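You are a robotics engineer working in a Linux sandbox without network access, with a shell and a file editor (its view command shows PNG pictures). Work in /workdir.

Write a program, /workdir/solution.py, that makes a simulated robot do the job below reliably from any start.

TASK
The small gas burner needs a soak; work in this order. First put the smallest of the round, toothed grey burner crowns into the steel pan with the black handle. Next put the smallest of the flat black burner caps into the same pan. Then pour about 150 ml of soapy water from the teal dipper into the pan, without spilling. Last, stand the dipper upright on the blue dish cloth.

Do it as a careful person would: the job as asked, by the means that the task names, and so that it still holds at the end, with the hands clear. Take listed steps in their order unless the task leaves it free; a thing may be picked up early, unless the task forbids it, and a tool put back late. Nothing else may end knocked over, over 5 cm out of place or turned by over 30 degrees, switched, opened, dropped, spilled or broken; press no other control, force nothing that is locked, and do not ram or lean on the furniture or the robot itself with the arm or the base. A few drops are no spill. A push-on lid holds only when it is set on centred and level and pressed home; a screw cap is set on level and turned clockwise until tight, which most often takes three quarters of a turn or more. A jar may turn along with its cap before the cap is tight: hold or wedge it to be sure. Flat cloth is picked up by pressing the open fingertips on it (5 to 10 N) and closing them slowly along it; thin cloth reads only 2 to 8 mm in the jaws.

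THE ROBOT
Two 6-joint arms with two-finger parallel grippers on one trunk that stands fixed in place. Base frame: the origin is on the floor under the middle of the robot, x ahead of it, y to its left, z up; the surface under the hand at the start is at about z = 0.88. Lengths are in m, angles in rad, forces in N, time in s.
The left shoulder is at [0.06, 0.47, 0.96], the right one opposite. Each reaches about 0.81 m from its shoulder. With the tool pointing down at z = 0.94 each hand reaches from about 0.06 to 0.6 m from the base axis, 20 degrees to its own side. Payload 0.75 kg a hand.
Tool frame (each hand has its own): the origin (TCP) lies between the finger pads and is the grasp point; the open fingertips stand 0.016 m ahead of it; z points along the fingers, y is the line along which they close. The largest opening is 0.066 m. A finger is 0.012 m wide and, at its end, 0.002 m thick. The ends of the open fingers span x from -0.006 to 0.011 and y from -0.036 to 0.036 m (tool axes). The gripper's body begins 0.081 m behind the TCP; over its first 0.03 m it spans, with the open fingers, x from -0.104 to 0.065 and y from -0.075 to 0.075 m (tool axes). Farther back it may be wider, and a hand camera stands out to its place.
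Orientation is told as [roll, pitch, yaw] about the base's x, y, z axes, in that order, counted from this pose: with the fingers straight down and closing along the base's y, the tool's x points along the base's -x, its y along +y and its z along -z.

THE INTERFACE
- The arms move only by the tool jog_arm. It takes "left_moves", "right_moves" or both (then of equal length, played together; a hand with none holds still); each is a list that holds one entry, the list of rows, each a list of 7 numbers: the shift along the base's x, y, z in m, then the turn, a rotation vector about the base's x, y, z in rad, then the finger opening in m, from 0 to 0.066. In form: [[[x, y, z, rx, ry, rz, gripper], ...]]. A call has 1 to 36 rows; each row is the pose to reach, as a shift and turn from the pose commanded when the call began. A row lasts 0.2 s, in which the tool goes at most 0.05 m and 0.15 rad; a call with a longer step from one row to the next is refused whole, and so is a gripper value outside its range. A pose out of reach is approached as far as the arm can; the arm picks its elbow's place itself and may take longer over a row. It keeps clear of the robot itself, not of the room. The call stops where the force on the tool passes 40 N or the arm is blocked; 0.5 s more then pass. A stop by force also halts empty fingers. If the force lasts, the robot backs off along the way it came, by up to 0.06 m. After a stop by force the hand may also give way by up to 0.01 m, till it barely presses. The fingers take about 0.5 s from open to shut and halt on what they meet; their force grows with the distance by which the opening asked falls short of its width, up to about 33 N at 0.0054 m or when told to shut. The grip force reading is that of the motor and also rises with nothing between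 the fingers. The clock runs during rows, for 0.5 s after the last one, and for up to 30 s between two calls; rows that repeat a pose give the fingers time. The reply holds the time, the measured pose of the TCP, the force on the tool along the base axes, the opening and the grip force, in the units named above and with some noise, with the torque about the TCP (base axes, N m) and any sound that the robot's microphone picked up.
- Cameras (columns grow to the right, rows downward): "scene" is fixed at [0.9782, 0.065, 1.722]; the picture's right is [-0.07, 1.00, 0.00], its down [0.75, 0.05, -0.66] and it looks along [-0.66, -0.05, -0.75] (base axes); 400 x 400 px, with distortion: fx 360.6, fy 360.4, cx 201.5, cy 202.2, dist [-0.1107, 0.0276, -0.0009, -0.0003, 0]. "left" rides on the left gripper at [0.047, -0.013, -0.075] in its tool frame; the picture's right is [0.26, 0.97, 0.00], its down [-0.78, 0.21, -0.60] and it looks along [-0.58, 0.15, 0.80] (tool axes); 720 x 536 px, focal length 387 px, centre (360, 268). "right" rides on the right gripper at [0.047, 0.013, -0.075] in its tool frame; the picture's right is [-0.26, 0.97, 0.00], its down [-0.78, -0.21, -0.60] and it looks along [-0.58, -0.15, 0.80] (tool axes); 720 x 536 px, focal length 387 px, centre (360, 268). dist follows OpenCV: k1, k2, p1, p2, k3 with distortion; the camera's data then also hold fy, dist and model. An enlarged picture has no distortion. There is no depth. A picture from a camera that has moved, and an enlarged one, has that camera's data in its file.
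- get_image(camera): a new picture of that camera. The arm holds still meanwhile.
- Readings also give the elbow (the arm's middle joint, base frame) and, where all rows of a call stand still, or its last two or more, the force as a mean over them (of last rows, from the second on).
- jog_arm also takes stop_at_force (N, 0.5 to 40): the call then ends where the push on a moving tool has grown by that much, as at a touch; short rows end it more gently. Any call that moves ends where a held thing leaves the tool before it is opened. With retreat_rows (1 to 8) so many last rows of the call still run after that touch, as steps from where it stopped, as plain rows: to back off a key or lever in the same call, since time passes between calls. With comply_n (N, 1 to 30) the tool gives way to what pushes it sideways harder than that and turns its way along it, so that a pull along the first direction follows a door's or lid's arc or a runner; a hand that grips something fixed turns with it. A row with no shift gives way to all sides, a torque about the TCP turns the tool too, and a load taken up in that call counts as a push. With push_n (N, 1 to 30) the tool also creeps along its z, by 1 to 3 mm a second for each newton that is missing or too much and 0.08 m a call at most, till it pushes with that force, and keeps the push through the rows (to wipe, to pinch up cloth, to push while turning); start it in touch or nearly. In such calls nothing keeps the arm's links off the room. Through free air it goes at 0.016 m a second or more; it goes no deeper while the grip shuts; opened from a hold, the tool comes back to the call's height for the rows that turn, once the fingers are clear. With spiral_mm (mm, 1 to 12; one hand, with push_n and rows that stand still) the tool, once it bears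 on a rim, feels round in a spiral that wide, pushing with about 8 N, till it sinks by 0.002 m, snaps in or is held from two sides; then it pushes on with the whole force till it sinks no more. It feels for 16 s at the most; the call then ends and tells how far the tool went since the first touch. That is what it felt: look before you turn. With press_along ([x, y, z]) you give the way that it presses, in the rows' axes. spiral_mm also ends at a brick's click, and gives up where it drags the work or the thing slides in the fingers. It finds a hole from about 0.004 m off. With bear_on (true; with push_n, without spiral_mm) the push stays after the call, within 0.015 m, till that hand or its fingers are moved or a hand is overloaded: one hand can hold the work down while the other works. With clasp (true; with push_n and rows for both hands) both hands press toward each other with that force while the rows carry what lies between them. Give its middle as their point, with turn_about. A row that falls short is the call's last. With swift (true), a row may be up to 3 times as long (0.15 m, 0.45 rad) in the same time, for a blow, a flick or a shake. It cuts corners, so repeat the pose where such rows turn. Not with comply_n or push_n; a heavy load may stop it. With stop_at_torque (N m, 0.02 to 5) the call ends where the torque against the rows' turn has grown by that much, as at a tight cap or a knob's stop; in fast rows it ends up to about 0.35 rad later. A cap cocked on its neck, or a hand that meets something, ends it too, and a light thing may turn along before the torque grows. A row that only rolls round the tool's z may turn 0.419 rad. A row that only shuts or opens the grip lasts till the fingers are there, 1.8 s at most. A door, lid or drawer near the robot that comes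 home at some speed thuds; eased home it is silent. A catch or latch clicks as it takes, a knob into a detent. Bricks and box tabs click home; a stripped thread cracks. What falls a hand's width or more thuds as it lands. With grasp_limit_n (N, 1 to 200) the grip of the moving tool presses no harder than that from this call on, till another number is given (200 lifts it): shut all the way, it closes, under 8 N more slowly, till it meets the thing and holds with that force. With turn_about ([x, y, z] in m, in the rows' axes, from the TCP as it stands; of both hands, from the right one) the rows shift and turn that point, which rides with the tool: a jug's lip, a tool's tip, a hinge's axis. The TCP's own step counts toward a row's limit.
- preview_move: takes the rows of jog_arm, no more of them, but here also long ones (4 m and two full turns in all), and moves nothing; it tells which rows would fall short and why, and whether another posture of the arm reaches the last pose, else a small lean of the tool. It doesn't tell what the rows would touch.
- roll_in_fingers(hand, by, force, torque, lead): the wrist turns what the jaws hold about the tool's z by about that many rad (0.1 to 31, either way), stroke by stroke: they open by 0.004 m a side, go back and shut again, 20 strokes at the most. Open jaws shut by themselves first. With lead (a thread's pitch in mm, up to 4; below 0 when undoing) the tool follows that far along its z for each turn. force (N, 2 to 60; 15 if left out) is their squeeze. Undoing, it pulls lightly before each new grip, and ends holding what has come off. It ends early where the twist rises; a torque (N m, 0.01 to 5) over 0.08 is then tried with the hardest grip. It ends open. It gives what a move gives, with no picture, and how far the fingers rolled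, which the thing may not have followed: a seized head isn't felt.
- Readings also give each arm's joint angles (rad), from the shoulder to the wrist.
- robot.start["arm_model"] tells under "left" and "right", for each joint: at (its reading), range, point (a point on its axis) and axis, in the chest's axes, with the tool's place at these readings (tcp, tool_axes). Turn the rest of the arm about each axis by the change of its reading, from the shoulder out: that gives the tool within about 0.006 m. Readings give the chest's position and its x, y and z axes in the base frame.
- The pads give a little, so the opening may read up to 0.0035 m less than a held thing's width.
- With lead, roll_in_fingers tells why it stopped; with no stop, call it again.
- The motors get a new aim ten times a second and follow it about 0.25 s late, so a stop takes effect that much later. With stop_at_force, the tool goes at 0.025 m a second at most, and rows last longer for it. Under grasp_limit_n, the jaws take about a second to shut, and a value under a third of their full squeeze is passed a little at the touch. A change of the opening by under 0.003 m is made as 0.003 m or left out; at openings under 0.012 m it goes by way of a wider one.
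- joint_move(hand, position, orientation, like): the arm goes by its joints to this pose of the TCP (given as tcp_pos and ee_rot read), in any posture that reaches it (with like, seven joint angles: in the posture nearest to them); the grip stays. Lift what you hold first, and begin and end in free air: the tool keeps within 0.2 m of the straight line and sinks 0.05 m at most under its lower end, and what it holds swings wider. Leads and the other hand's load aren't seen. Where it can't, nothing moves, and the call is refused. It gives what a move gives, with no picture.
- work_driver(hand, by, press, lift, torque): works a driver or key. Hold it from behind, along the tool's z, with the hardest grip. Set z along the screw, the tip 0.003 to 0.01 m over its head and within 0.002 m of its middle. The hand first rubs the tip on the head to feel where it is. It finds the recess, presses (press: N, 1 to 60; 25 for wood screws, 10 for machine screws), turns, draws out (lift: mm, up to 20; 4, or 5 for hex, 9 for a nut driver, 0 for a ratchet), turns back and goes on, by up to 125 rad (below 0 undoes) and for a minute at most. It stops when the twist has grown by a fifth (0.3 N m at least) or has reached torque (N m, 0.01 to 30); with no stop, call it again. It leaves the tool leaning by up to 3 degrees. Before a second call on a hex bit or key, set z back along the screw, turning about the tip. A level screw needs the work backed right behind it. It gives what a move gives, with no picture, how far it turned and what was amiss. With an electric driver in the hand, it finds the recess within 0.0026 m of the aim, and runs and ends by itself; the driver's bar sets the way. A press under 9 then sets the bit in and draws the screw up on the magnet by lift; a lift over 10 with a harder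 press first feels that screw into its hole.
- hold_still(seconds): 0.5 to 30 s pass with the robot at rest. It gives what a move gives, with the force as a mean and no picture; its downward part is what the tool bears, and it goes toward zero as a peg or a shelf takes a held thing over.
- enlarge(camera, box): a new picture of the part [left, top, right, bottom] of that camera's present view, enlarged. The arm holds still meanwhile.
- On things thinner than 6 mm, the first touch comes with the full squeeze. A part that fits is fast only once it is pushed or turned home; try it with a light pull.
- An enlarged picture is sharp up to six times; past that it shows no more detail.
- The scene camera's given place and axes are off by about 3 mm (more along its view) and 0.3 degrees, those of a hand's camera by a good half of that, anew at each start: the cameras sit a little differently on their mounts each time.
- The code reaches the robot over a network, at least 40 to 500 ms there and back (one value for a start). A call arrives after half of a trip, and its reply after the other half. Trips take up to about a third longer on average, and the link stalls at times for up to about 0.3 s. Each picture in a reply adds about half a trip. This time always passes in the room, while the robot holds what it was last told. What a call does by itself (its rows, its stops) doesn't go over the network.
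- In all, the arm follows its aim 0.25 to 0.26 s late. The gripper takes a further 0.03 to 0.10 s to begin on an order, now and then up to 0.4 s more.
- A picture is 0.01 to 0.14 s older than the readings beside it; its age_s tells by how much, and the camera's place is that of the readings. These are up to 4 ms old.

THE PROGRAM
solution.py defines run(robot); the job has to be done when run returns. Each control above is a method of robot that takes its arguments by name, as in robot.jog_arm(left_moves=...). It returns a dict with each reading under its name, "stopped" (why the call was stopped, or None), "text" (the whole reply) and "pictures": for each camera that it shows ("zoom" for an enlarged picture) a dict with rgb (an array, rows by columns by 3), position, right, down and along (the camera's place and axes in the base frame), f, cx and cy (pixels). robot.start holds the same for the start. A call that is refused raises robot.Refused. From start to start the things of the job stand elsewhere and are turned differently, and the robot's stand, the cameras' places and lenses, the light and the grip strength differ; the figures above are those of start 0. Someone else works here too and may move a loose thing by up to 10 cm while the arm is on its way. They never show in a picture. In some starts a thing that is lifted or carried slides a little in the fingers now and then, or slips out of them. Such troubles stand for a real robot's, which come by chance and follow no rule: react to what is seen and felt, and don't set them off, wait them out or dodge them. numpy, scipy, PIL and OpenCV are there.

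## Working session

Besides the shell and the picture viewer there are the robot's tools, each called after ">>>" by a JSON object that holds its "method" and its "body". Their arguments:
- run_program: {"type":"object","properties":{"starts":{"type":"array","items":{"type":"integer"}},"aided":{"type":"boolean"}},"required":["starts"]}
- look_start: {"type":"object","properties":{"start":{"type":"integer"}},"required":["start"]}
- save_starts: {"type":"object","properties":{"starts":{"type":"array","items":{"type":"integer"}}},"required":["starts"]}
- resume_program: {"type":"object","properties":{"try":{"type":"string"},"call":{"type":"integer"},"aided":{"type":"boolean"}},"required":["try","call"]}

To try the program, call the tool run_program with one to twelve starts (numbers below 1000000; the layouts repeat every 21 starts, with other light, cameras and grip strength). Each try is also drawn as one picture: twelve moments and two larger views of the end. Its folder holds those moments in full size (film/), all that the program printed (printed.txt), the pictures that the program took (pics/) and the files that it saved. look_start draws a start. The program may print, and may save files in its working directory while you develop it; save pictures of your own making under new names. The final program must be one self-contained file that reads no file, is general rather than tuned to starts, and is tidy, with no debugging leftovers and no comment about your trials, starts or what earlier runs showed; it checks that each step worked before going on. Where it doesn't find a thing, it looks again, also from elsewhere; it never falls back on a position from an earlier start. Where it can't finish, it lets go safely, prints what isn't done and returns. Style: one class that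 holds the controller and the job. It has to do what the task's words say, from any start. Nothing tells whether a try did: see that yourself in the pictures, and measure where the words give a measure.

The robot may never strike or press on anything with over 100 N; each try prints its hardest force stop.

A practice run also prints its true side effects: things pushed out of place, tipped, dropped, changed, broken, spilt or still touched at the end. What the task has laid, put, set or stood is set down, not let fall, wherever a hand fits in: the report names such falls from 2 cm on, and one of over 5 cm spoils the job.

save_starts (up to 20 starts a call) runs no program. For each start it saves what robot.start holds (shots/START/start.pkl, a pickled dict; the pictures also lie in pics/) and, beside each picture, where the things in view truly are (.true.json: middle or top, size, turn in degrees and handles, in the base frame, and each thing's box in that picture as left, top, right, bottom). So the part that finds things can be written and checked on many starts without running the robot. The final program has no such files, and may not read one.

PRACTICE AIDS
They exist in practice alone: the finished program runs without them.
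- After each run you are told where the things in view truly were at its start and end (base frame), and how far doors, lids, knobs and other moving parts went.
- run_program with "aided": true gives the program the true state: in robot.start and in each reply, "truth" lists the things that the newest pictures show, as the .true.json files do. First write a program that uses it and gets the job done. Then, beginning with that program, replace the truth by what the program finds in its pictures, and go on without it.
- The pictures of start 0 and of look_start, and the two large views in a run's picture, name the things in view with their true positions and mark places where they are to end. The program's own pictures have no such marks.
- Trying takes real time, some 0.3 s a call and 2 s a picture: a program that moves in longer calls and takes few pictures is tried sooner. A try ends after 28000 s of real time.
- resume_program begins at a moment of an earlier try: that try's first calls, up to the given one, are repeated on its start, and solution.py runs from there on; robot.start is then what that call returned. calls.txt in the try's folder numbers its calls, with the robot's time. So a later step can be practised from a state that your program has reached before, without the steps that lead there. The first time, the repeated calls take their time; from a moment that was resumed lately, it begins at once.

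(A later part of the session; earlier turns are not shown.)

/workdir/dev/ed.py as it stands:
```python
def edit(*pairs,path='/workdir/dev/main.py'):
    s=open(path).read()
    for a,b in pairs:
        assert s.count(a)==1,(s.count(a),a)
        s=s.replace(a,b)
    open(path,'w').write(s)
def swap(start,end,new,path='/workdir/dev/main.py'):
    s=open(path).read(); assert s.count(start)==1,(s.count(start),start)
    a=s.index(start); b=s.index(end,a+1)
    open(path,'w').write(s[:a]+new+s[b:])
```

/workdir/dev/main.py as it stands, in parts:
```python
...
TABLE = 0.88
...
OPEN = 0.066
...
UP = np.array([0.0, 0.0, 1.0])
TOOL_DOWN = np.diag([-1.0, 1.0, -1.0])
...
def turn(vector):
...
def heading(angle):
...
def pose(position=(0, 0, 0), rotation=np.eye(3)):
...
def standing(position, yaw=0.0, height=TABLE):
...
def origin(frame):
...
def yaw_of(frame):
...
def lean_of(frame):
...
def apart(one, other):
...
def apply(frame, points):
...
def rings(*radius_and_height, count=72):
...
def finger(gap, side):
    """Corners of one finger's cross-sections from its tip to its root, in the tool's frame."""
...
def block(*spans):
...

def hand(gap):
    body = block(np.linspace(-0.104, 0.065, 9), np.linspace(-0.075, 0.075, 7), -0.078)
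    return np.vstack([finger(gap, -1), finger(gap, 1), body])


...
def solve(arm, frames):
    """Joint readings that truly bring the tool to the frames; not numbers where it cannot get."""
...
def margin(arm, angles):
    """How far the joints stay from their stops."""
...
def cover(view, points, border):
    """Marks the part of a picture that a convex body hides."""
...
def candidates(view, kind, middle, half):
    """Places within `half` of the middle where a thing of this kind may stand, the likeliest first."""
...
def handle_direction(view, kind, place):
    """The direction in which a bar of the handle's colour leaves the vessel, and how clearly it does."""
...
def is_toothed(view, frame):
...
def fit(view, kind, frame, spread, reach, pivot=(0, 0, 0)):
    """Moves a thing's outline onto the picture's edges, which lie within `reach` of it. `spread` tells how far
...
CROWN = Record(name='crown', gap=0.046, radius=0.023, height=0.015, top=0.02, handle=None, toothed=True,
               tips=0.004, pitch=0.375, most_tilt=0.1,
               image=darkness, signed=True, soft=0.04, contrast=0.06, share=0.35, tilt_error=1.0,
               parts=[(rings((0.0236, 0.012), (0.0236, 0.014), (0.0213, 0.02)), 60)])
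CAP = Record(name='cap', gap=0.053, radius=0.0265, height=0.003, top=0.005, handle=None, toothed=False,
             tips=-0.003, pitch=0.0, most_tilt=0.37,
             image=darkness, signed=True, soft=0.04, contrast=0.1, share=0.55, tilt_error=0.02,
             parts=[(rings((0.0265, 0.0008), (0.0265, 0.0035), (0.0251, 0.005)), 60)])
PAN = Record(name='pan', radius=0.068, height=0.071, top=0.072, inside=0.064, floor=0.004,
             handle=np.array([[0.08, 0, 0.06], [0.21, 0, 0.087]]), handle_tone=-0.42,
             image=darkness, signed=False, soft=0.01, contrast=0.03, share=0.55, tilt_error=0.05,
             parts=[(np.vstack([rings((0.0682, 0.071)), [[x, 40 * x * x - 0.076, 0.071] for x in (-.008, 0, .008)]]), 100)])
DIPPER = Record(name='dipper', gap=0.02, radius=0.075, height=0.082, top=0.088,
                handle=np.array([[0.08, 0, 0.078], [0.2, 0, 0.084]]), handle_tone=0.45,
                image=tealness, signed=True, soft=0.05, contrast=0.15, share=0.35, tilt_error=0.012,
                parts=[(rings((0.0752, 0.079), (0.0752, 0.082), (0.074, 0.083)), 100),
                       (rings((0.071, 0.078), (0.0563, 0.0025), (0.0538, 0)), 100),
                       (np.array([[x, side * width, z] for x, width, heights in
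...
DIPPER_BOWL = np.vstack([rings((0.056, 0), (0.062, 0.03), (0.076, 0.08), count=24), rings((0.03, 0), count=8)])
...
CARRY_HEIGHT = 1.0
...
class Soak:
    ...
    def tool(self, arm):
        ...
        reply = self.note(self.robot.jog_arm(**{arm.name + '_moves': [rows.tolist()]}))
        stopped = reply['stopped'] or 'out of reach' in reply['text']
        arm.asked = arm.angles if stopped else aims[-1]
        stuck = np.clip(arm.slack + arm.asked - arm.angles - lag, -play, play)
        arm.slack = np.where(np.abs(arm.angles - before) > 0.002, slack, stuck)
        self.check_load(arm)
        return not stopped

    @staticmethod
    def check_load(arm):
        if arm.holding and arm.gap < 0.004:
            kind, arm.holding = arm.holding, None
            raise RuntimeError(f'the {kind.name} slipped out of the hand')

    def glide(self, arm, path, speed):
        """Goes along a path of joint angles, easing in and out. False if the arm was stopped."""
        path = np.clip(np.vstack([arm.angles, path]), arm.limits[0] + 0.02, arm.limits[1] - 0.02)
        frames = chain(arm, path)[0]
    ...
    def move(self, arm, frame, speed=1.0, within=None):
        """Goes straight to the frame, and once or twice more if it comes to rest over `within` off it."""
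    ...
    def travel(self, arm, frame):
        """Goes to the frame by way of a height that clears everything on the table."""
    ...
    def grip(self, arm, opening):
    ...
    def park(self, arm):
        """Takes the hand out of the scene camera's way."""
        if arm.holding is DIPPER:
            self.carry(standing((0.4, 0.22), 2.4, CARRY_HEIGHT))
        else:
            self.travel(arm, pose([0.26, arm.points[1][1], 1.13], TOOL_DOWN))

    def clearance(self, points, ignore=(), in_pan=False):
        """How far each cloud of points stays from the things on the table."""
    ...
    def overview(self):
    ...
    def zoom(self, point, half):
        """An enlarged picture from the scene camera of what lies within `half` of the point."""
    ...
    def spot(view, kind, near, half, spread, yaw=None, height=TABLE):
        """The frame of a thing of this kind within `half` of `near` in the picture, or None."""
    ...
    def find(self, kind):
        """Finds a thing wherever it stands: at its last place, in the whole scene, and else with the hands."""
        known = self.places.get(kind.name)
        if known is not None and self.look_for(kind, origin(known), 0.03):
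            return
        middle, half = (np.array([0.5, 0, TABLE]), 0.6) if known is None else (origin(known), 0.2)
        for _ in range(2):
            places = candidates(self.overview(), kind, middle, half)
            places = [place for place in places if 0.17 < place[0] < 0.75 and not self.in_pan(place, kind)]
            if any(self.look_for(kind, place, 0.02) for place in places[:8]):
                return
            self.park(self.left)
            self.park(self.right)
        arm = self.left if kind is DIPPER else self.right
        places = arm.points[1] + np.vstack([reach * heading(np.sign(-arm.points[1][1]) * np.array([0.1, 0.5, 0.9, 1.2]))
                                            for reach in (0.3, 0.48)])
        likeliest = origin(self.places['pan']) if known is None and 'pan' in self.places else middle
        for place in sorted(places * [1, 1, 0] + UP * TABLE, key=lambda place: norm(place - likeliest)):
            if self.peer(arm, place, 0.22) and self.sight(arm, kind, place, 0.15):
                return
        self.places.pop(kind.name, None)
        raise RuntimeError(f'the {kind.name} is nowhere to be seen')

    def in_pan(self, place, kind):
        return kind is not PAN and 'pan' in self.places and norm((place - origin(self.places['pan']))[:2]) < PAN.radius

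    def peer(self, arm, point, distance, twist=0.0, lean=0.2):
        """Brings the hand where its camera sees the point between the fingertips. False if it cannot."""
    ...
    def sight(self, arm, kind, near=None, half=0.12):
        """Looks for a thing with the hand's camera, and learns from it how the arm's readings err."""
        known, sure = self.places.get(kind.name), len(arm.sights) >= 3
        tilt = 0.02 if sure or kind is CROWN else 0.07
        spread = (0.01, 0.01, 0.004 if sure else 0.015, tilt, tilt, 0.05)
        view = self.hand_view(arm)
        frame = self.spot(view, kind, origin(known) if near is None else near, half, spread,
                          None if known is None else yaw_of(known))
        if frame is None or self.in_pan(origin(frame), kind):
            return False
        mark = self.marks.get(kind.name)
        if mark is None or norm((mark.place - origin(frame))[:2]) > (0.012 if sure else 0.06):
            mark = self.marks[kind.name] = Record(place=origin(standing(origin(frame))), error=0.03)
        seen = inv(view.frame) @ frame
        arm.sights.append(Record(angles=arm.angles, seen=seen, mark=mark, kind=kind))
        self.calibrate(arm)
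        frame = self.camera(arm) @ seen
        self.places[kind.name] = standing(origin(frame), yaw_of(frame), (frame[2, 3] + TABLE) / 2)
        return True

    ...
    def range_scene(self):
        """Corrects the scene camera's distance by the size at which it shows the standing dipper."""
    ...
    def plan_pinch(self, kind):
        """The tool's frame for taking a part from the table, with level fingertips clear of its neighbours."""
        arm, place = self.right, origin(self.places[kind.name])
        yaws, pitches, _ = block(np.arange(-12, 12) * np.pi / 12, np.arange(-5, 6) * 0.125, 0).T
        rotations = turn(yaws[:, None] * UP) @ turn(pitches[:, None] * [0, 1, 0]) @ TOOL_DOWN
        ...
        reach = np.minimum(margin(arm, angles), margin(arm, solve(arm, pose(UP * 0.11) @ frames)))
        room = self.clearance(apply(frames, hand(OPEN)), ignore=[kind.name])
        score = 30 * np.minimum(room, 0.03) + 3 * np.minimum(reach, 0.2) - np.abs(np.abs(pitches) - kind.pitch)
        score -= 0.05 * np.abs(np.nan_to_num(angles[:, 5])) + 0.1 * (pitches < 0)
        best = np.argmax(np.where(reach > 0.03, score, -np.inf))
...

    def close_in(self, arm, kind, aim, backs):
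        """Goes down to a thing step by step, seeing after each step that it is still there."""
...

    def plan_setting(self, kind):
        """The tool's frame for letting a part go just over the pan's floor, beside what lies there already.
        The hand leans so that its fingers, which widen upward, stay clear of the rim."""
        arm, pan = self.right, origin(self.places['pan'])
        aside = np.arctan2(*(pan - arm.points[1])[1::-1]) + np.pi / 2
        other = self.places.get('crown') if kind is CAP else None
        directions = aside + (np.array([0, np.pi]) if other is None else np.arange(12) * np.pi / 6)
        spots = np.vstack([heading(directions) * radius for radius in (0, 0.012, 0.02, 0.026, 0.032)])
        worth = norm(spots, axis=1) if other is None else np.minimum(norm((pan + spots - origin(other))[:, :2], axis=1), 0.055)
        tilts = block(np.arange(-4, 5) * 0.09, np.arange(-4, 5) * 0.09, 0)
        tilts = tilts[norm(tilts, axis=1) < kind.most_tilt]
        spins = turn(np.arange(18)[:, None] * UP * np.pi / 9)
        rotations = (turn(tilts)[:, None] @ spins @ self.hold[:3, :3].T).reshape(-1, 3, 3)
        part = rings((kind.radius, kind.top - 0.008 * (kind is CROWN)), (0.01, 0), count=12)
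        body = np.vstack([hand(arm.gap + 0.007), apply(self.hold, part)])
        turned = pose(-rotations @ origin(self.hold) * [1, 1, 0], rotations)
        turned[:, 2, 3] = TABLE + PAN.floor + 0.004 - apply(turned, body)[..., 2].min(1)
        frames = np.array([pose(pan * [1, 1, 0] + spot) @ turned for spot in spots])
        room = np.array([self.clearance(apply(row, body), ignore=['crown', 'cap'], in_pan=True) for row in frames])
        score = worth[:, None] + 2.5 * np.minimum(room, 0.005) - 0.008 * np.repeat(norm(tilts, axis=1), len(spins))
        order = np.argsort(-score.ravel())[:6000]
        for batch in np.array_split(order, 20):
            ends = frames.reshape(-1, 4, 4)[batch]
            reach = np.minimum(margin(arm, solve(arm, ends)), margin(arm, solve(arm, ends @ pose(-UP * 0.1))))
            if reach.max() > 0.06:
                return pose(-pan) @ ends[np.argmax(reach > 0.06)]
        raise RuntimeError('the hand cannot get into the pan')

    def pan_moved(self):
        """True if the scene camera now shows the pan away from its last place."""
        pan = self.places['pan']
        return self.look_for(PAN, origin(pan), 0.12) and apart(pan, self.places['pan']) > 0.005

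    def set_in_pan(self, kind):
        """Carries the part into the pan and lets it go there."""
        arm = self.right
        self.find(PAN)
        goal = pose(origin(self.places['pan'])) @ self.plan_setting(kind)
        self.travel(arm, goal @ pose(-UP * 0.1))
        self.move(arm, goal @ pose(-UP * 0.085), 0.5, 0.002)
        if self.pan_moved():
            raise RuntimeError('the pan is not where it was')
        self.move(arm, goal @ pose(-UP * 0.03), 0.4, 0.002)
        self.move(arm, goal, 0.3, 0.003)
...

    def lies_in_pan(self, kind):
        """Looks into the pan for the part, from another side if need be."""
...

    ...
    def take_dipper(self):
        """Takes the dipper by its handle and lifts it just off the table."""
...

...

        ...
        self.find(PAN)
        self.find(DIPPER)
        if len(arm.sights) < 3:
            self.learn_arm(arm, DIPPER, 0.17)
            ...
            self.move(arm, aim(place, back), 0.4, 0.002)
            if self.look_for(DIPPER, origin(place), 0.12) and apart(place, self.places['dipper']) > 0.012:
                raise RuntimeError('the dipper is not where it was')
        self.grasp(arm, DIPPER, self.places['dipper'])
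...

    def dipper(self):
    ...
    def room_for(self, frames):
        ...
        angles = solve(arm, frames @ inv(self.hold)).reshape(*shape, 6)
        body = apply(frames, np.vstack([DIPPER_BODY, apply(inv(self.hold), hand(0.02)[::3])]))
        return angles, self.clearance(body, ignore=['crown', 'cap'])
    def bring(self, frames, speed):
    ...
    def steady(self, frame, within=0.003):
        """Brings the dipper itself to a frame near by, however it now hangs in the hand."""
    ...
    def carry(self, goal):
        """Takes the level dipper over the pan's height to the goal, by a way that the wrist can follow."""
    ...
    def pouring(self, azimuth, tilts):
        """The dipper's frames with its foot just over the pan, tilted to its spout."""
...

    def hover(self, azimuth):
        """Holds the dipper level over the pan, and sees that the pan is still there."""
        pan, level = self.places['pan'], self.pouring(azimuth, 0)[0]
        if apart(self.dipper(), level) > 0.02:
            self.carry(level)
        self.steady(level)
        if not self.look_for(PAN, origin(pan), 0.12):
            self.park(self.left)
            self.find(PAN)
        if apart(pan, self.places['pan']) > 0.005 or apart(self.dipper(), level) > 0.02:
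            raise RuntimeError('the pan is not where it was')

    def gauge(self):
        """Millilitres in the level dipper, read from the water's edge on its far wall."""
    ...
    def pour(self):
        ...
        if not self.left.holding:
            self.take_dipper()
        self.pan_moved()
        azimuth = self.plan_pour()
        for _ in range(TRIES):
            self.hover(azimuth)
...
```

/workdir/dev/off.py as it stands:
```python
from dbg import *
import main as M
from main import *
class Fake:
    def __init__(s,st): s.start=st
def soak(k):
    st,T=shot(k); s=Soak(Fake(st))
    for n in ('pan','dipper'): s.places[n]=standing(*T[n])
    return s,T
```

View /tmp/a.png

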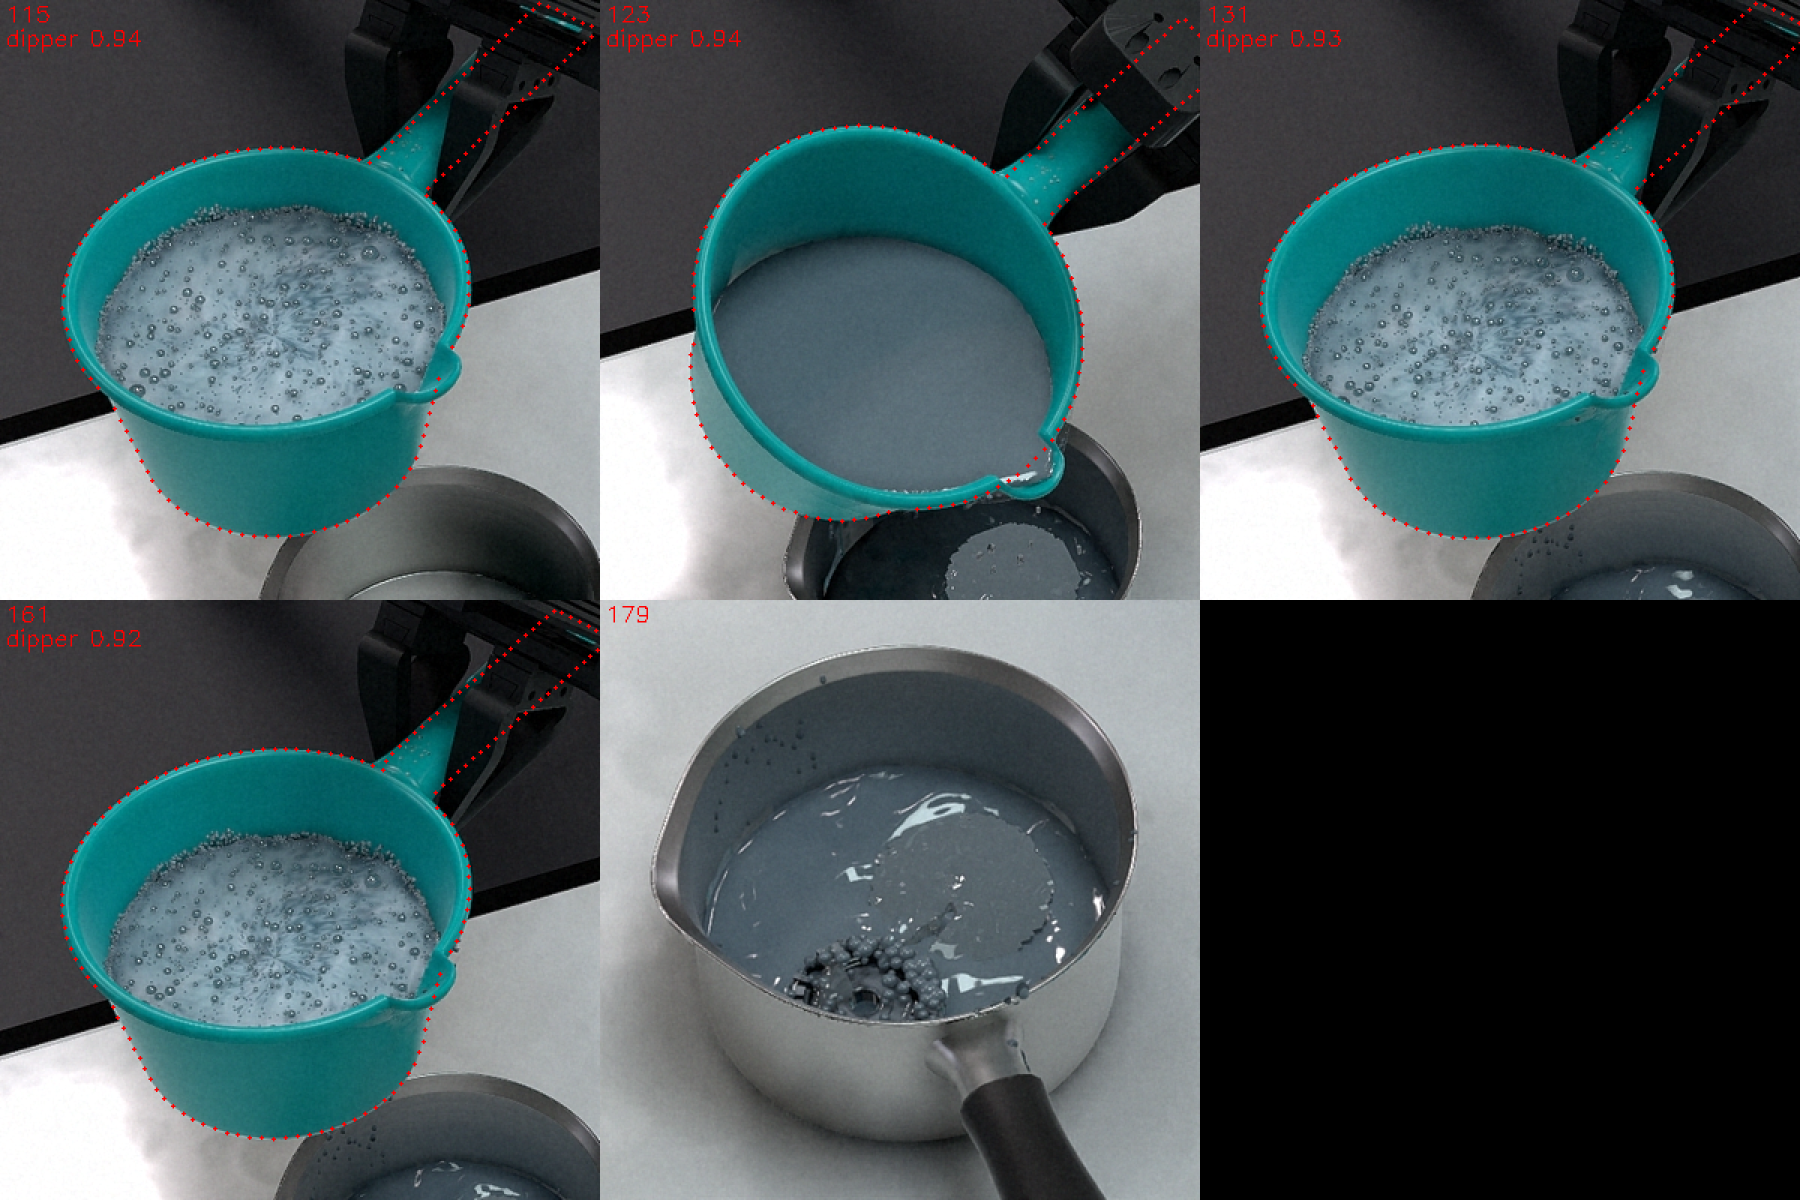

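View /tmp/c.png

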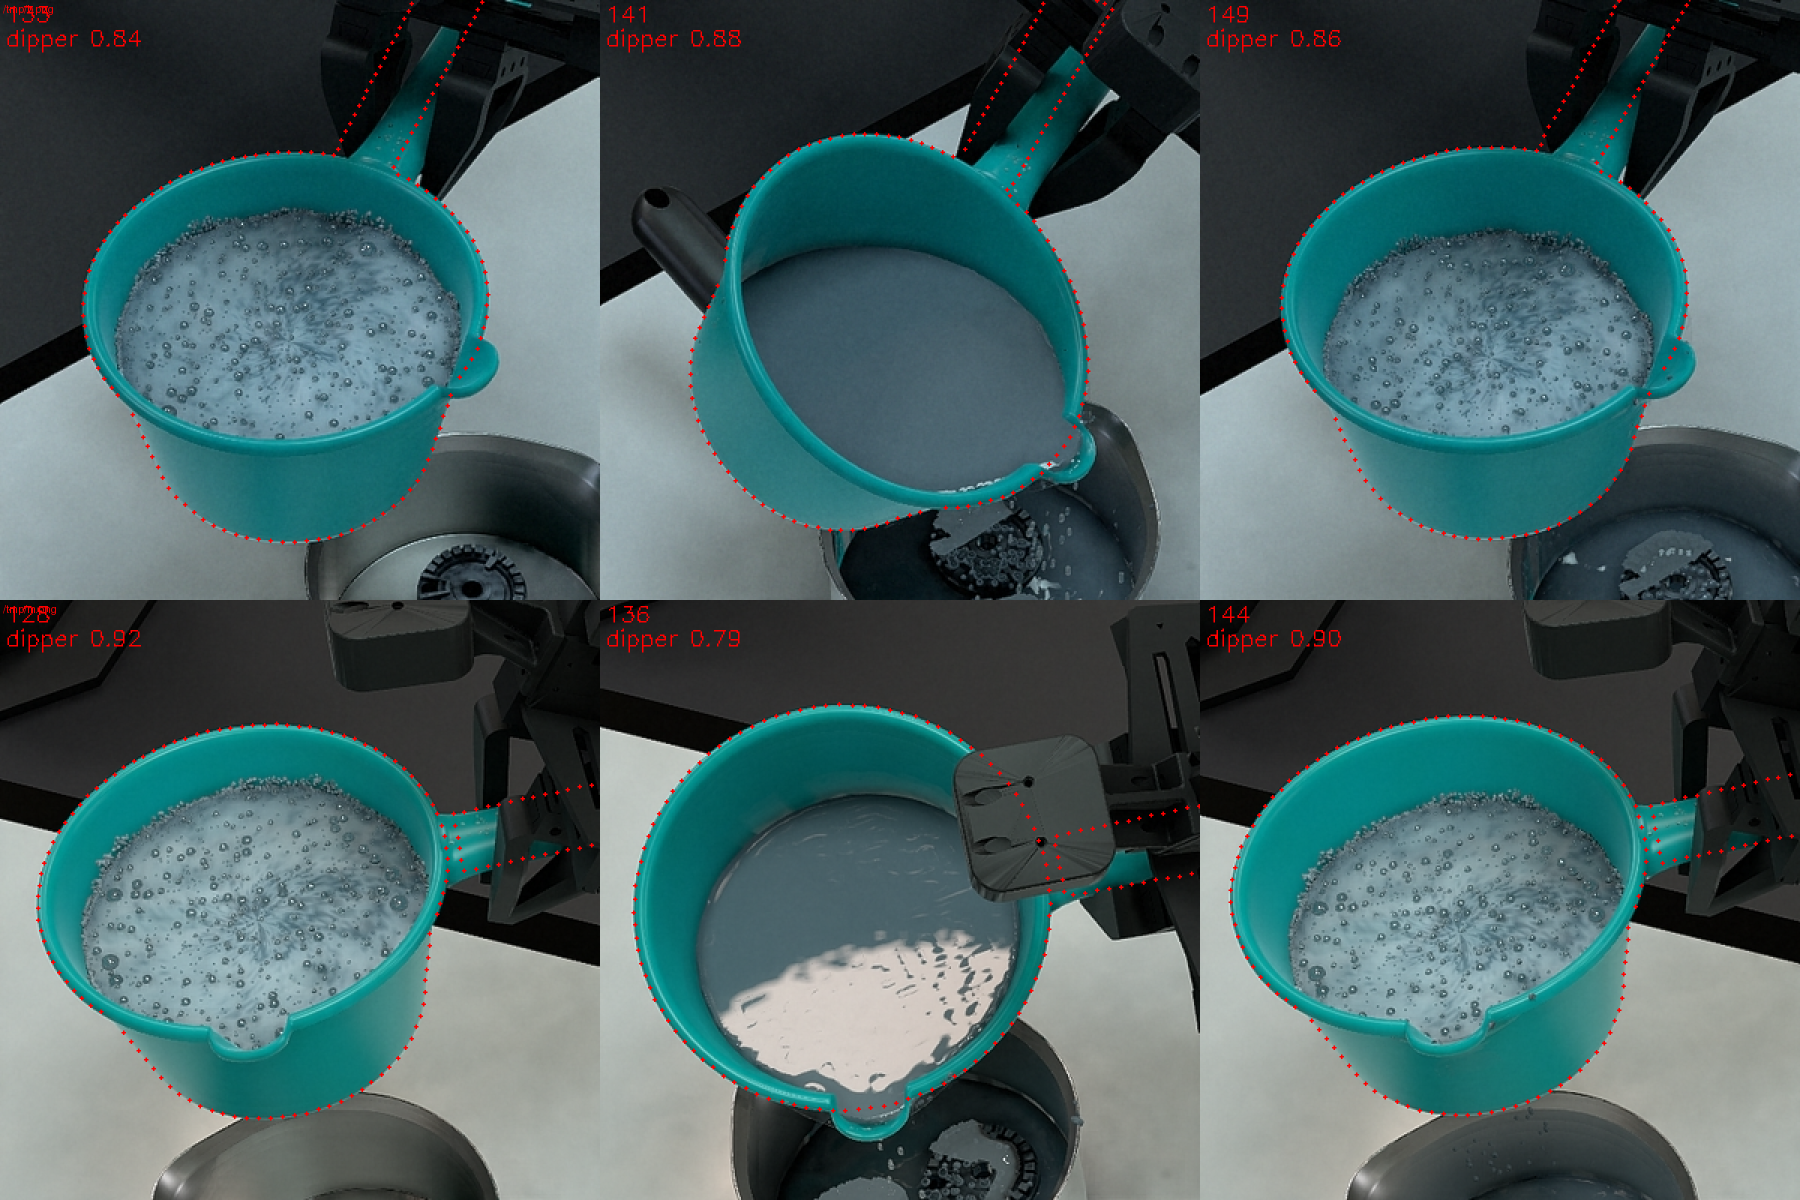

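```bash
cd /workdir/dev && cat > fix6.py <<'E'
from ed import *
edit(("soft=0.01, contrast=0.03, share=0.55","soft=0.01, contrast=0.1, share=0.48"),
("""def hand(gap):
    body = block(np.linspace(-0.104, 0.065, 9), np.linspace(-0.075, 0.075, 7), -0.078)
    return np.vstack([finger(gap, -1), finger(gap, 1), body])
""","""def fingers(gap):
    return np.vstack([finger(gap, -1), finger(gap, 1)])


PALM = block(np.linspace(-0.104, 0.065, 12), np.linspace(-0.075, 0.075, 7), -0.078)
"""),
("apply(frames, hand(OPEN))","apply(frames, np.vstack([fingers(OPEN), PALM]))"),
("apply(inv(self.hold), hand(0.02)[::3])","apply(inv(self.hold), np.vstack([fingers(0.02), PALM])[::3])"),
("+ 0.1 * (pitches < 0)","+ 0.5 * (pitches * kind.pitch < 0)"),
)
swap("    @staticmethod\n    def spot(","    def in_pan(self",'''    def spot(self, view, kind, near, half, spread, height=TABLE):
        """The frame of the thing of this kind that the picture shows best within `half` of `near`, or None."""
        known, best, best_share = self.places.get(kind.name), None, kind.share
        lowered = Record(**{**vars(view), 'frame': pose(UP * (TABLE - height)) @ view.frame})
        for place in candidates(lowered, kind, near, half)[:4]:
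            direction, clear = (0.0, 1.0) if kind.handle is None else handle_direction(view, kind, place)
            if clear < 0.4:
                if known is None or apart(known, pose(place)) > 0.025:
                    continue
                direction = yaw_of(known)
            frame, share = fit(view, kind, standing(place, direction, height), spread, 0.005)
            if share > best_share and (kind.handle is not None or is_toothed(view, frame) == kind.toothed):
                best, best_share = frame, share
        return best

    def look_for(self, kind, near, half):
        """Looks with the scene camera; what it finds also serves the hands as a landmark."""
        view = self.zoom(np.r_[near[:2], TABLE + kind.top / 2], max(half, 0.03) + (0.03 if kind.handle is None else 0.16))
        if self.left.holding:
            cover(view, apply(self.dipper(), DIPPER_BOWL), 3)
        frame = self.spot(view, kind, near, half, (0.01, 0.01, 1e-6, 1e-6, 1e-6, 0.05))
        if frame is not None:
            mark = self.marks.get(kind.name)
            if mark is None or norm(mark.place - origin(frame)) > 0.004:
                self.marks[kind.name] = Record(place=origin(frame), error=0.004 if kind is CROWN else 0.002)
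            self.places[kind.name] = frame
        return frame is not None

    def stays(self, kind, within):
        """True if the scene camera still shows the thing at its place."""
        place = self.places[kind.name]
        return self.look_for(kind, origin(place), 0.02) and apart(place, self.places[kind.name]) < within

    def find(self, kind):
        """Finds a thing wherever it stands: at its last place, in the whole scene, and else with a hand."""
        known = self.places.get(kind.name)
        if known is not None and self.look_for(kind, origin(known), 0.02):
            return
        self.park(self.left)
        self.park(self.right)
        middle, half = (np.array([0.5, 0, TABLE]), 0.6) if known is None else (origin(known), 0.2)
        for _ in range(2):
            places = candidates(self.overview(), kind, middle, half)
            places = [place for place in places if 0.17 < place[0] < 0.75 and not self.in_pan(place, kind)]
            if any(self.look_for(kind, place, kind.radius) for place in places[:8]):
                return
        arm = self.left if kind is DIPPER else self.right
        places = arm.points[1] + np.vstack([reach * heading(np.sign(-arm.points[1][1]) * np.array([0.1, 0.5, 0.9, 1.2]))
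                                            for reach in (0.3, 0.48)])
        likeliest = origin(self.places['pan']) if known is None and 'pan' in self.places else middle
        for place in sorted(places * [1, 1, 0] + UP * TABLE, key=lambda place: norm(place - likeliest)):
            if self.peer(arm, place, 0.22) and self.sight(arm, kind, place, 0.15):
                return
        self.places.pop(kind.name, None)
        raise RuntimeError(f'the {kind.name} is nowhere to be seen')

''')
edit(("""        frame = self.spot(view, kind, origin(known) if near is None else near, half, spread,
                          None if known is None else yaw_of(known))
""","""        frame = self.spot(view, kind, origin(self.places[kind.name]) if near is None else near, half, spread)
"""),
("        known, sure = self.places.get(kind.name), len(arm.sights) >= 3\n","        sure = len(arm.sights) >= 3\n"),
("""        if arm.holding is DIPPER:
            self.carry(standing((0.4, 0.22), 2.4, CARRY_HEIGHT))
        else:
            self.travel(arm, pose([0.26, arm.points[1][1], 1.13], TOOL_DOWN))
""","""        rest = pose([0.26, arm.points[1][1], 1.13], TOOL_DOWN)
        if arm.holding is DIPPER:
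            self.carry(standing((0.4, 0.22), 2.4, CARRY_HEIGHT))
        elif norm(origin(self.tool(arm)) - origin(rest)) > 0.04:
            self.travel(arm, rest)
"""),
("""        self.park(self.left)
        self.find(DIPPER)
        self.range_scene()""","""        self.find(DIPPER)
        self.range_scene()"""),
("""            if self.look_for(DIPPER, origin(place), 0.12) and apart(place, self.places['dipper']) > 0.012:
                raise""","""            if self.look_for(DIPPER, origin(place), 0.12) and apart(place, self.places['dipper']) > 0.012:
                raise"""),
)
swap("    def plan_setting(self, kind):","    def lies_in_pan(self",'''    def plan_setting(self, kind):
        """The tool's frame for letting a part go just over the pan's floor, beside what lies there already.
        The hand leans so that its fingers, which widen upward, stay clear of the rim and its camera looks in."""
        arm, pan = self.right, origin(self.places['pan']) * [1, 1, 0]
        aside = np.arctan2(*(pan - arm.points[1])[1::-1]) + np.pi / 2
        other = self.places.get('crown') if kind is CAP else None
        directions = aside + (np.array([0, np.pi]) if other is None else np.arange(12) * np.pi / 6)
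        spots = np.vstack([heading(directions) * radius for radius in (0.012, 0.02, 0.026, 0.032)])
        worth = norm(spots, axis=1) if other is None else np.minimum(norm((pan + spots - origin(other))[:, :2], axis=1), 0.057)
        tilts = block(np.arange(-1, 2) * 0.08, np.arange(6) * 0.08, 0) if kind is CAP else block(0, (-0.08, 0, 0.08), 0)
        level = turn(-UP * yaw_of(inv(self.hold) @ pose(rotation=TOOL_DOWN))) @ self.hold[:3, :3].T
        spins = turn((aside + np.arange(24)[:, None] * np.pi / 12) * UP)
        rotations = (spins @ turn(tilts)[:, None] @ level).reshape(-1, 3, 3)
        part = rings((kind.radius, kind.top - 0.008 * (kind is CROWN)), (0.01, 0), count=12)
        inside = np.vstack([fingers(arm.gap + 0.006), apply(self.hold, part)])
        turned = pose(-rotations @ origin(self.hold) * [1, 1, 0], rotations)
        turned[:, 2, 3] = TABLE + PAN.floor + 0.004 - apply(turned, inside)[..., 2].min(1)
        frames = pose(pan + spots)[:, None] @ turned
        room = np.array([np.minimum(self.clearance(apply(row, inside), ['crown', 'cap'], in_pan=True),
                                    self.clearance(apply(row, PALM), ['crown', 'cap'])) for row in frames])
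        downward = np.minimum(-(rotations @ arm.mount[:3, 2])[:, 2], 0.92)
        score = worth[:, None] + 2.5 * np.minimum(room, 0.005) + 0.05 * downward - 0.008 * np.repeat(norm(tilts, axis=1), 24)
        for batch in np.array_split(np.argsort(-score.ravel())[:4000], 20):
            ends = frames.reshape(-1, 4, 4)[batch]
            reach = np.minimum(margin(arm, solve(arm, ends)), margin(arm, solve(arm, pose(UP * 0.12) @ ends)))
            if reach.max() > 0.08:
                return pose(-pan - UP * TABLE) @ ends[np.argmax(reach > 0.08)]
        raise RuntimeError('the hand cannot get into the pan')

    def set_in_pan(self, kind):
        """Carries the part into the pan and lets it go there."""
        arm = self.right
        self.find(PAN)
        setting = self.plan_setting(kind)

        def aim(place, back=0.0):
            return pose(origin(place) + UP * back) @ setting

        self.close_in(arm, PAN, aim, (0.12, 0.09))
        pan = self.places['pan']
        self.move(arm, aim(pan, 0.03), 0.4, 0.002)
        self.move(arm, aim(pan), 0.3, 0.003)
        if self.tool(arm)[2, 3] - aim(pan)[2, 3] > 0.018:
            raise RuntimeError(f'the {kind.name} does not get down into the pan')
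        self.grip(arm, arm.gap + 0.006)
        self.move(arm, aim(pan, 0.1), 0.4)

''')
swap("    def hover(self, azimuth):","    def gauge(self):",'''    def hover(self, azimuth):
        """Holds the dipper level over the pan, and sees that the pan is still there."""
        level = self.pouring(azimuth, 0)[0]
        if apart(self.dipper(), level) > 0.02:
            self.carry(level)
        self.steady(level)
        if not self.stays(PAN, 0.005):
            raise RuntimeError('the pan is not where it was')

''')
edit(("""        if self.pan_moved():
            raise RuntimeError('the pan is not where it was')
        self.bring(self.pouring(azimuth, np.linspace(dry, tilt""","""        if not self.stays(PAN, 0.005):
            raise RuntimeError('the pan is not where it was')
        self.bring(self.pouring(azimuth, np.linspace(dry, tilt"""),
("""            self.take_dipper()
        self.pan_moved()
""","""            self.take_dipper()
        else:
            self.find(PAN)
"""),
("               tips=0.004, pitch=0.375, most_tilt=0.1,\n","               tips=0.004, pitch=0.375,\n"),
("             tips=-0.003, pitch=0.0, most_tilt=0.37,\n","             tips=-0.003, pitch=0.0,\n"),
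)
E
python3 fix6.py && cat > t15.py <<'E'
from off import *
import time
for k in range(21):
    s,T=soak(k); a=s.right; out=[]; t0=time.time()
    for n in('crown','cap'):
        if n in T: s.places[n]=standing(T[n][0])
    for kind in (CROWN,CAP):
        if kind.name not in s.places: s.places[kind.name]=standing((.4,-.25))
        P=s.places[kind.name]; pin=s.plan_pinch(kind); tool=pose(origin(P))@pin; s.hold=inv(tool)@P; del s.places[kind.name]; a.gap=kind.gap
        st=s.plan_setting(kind); G=pose(origin(s.places['pan']))@st; obj=G@s.hold; s.places[kind.name]=standing(origin(obj))
        q=solve(a,np.array([G,pose(UP*.12)@G]))
        out.append(f"pitch {np.degrees(np.arcsin(tool[2,0])):.0f} set {((origin(obj)-origin(s.places['pan']))*1000).round()} lean {np.degrees(lean_of(G)):.0f} objtilt {np.degrees(lean_of(obj)):.0f} room {1000*s.clearance(apply(G,fingers(a.gap+.006)),['crown','cap'],True):.1f} {1000*s.clearance(apply(G,PALM),['crown','cap']):.0f} down {-(G@a.mount)[2,2]:.2f} q3 {q[:,2].min():.2f} m {margin(a,q).min():.2f}")
    print(k,' | '.join(out),f'{time.time()-t0:.1f}')
E
python3 t15.py
```

```text
0 pitch 21 set [ 25. -19.   9.] lean 26 objtilt 5 room -7.2 -3 down 0.97 q3 0.49 m 0.13 | pitch 0 set [ 4. 32. 14.] lean 23 objtilt 23 room 1.5 1 down 0.96 q3 0.49 m 0.13 1.6
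1 pitch 21 set [ 23. -22.   8.] lean 21 objtilt 0 room -2.1 1 down 0.96 q3 0.54 m 0.18 | pitch -7 set [-8. 25. 16.] lean 16 objtilt 23 room 2.1 11 down 0.94 q3 0.49 m 0.13 1.5
2 pitch 21 set [-23.  22.   8.] lean 21 objtilt 0 room -2.1 1 down 0.96 q3 0.54 m 0.18 | pitch 0 set [25. -6. 16.] lean 19 objtilt 19 room 2.6 7 down 0.93 q3 0.53 m 0.17 1.3
3 pitch 21 set [-23.  22.   8.] lean 21 objtilt 0 room -2.1 1 down 0.96 q3 0.53 m 0.17 | pitch 0 set [25. -6. 16.] lean 19 objtilt 19 room 2.6 7 down 0.95 q3 0.58 m 0.22 1.5
4 pitch 21 set [-24.  21.   8.] lean 21 objtilt 0 room -6.1 2 down 0.96 q3 0.66 m 0.30 | pitch 0 set [30. 11. 16.] lean 19 objtilt 19 room -1.3 0 down 0.93 q3 0.57 m 0.21 1.4
5 pitch 21 set [ 23. -22.   8.] lean 21 objtilt 0 room -2.1 1 down 0.96 q3 0.54 m 0.18 | pitch 0 set [-8. 25. 16.] lean 19 objtilt 19 room 2.6 7 down 0.93 q3 0.58 m 0.22 1.3Traceback (most recent call last):
  File "/workdir/dev/t15.py", line 10, in <module>
    st=s.plan_setting(kind); G=pose(origin(s.places['pan']))@st; obj=G@s.hold; s.places[kind.name]=standing(origin(obj))
  File "/workdir/dev/main.py", line 804, in plan_setting
    raise RuntimeError('the hand cannot get into the pan')
RuntimeError: the hand cannot get into the pan
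```

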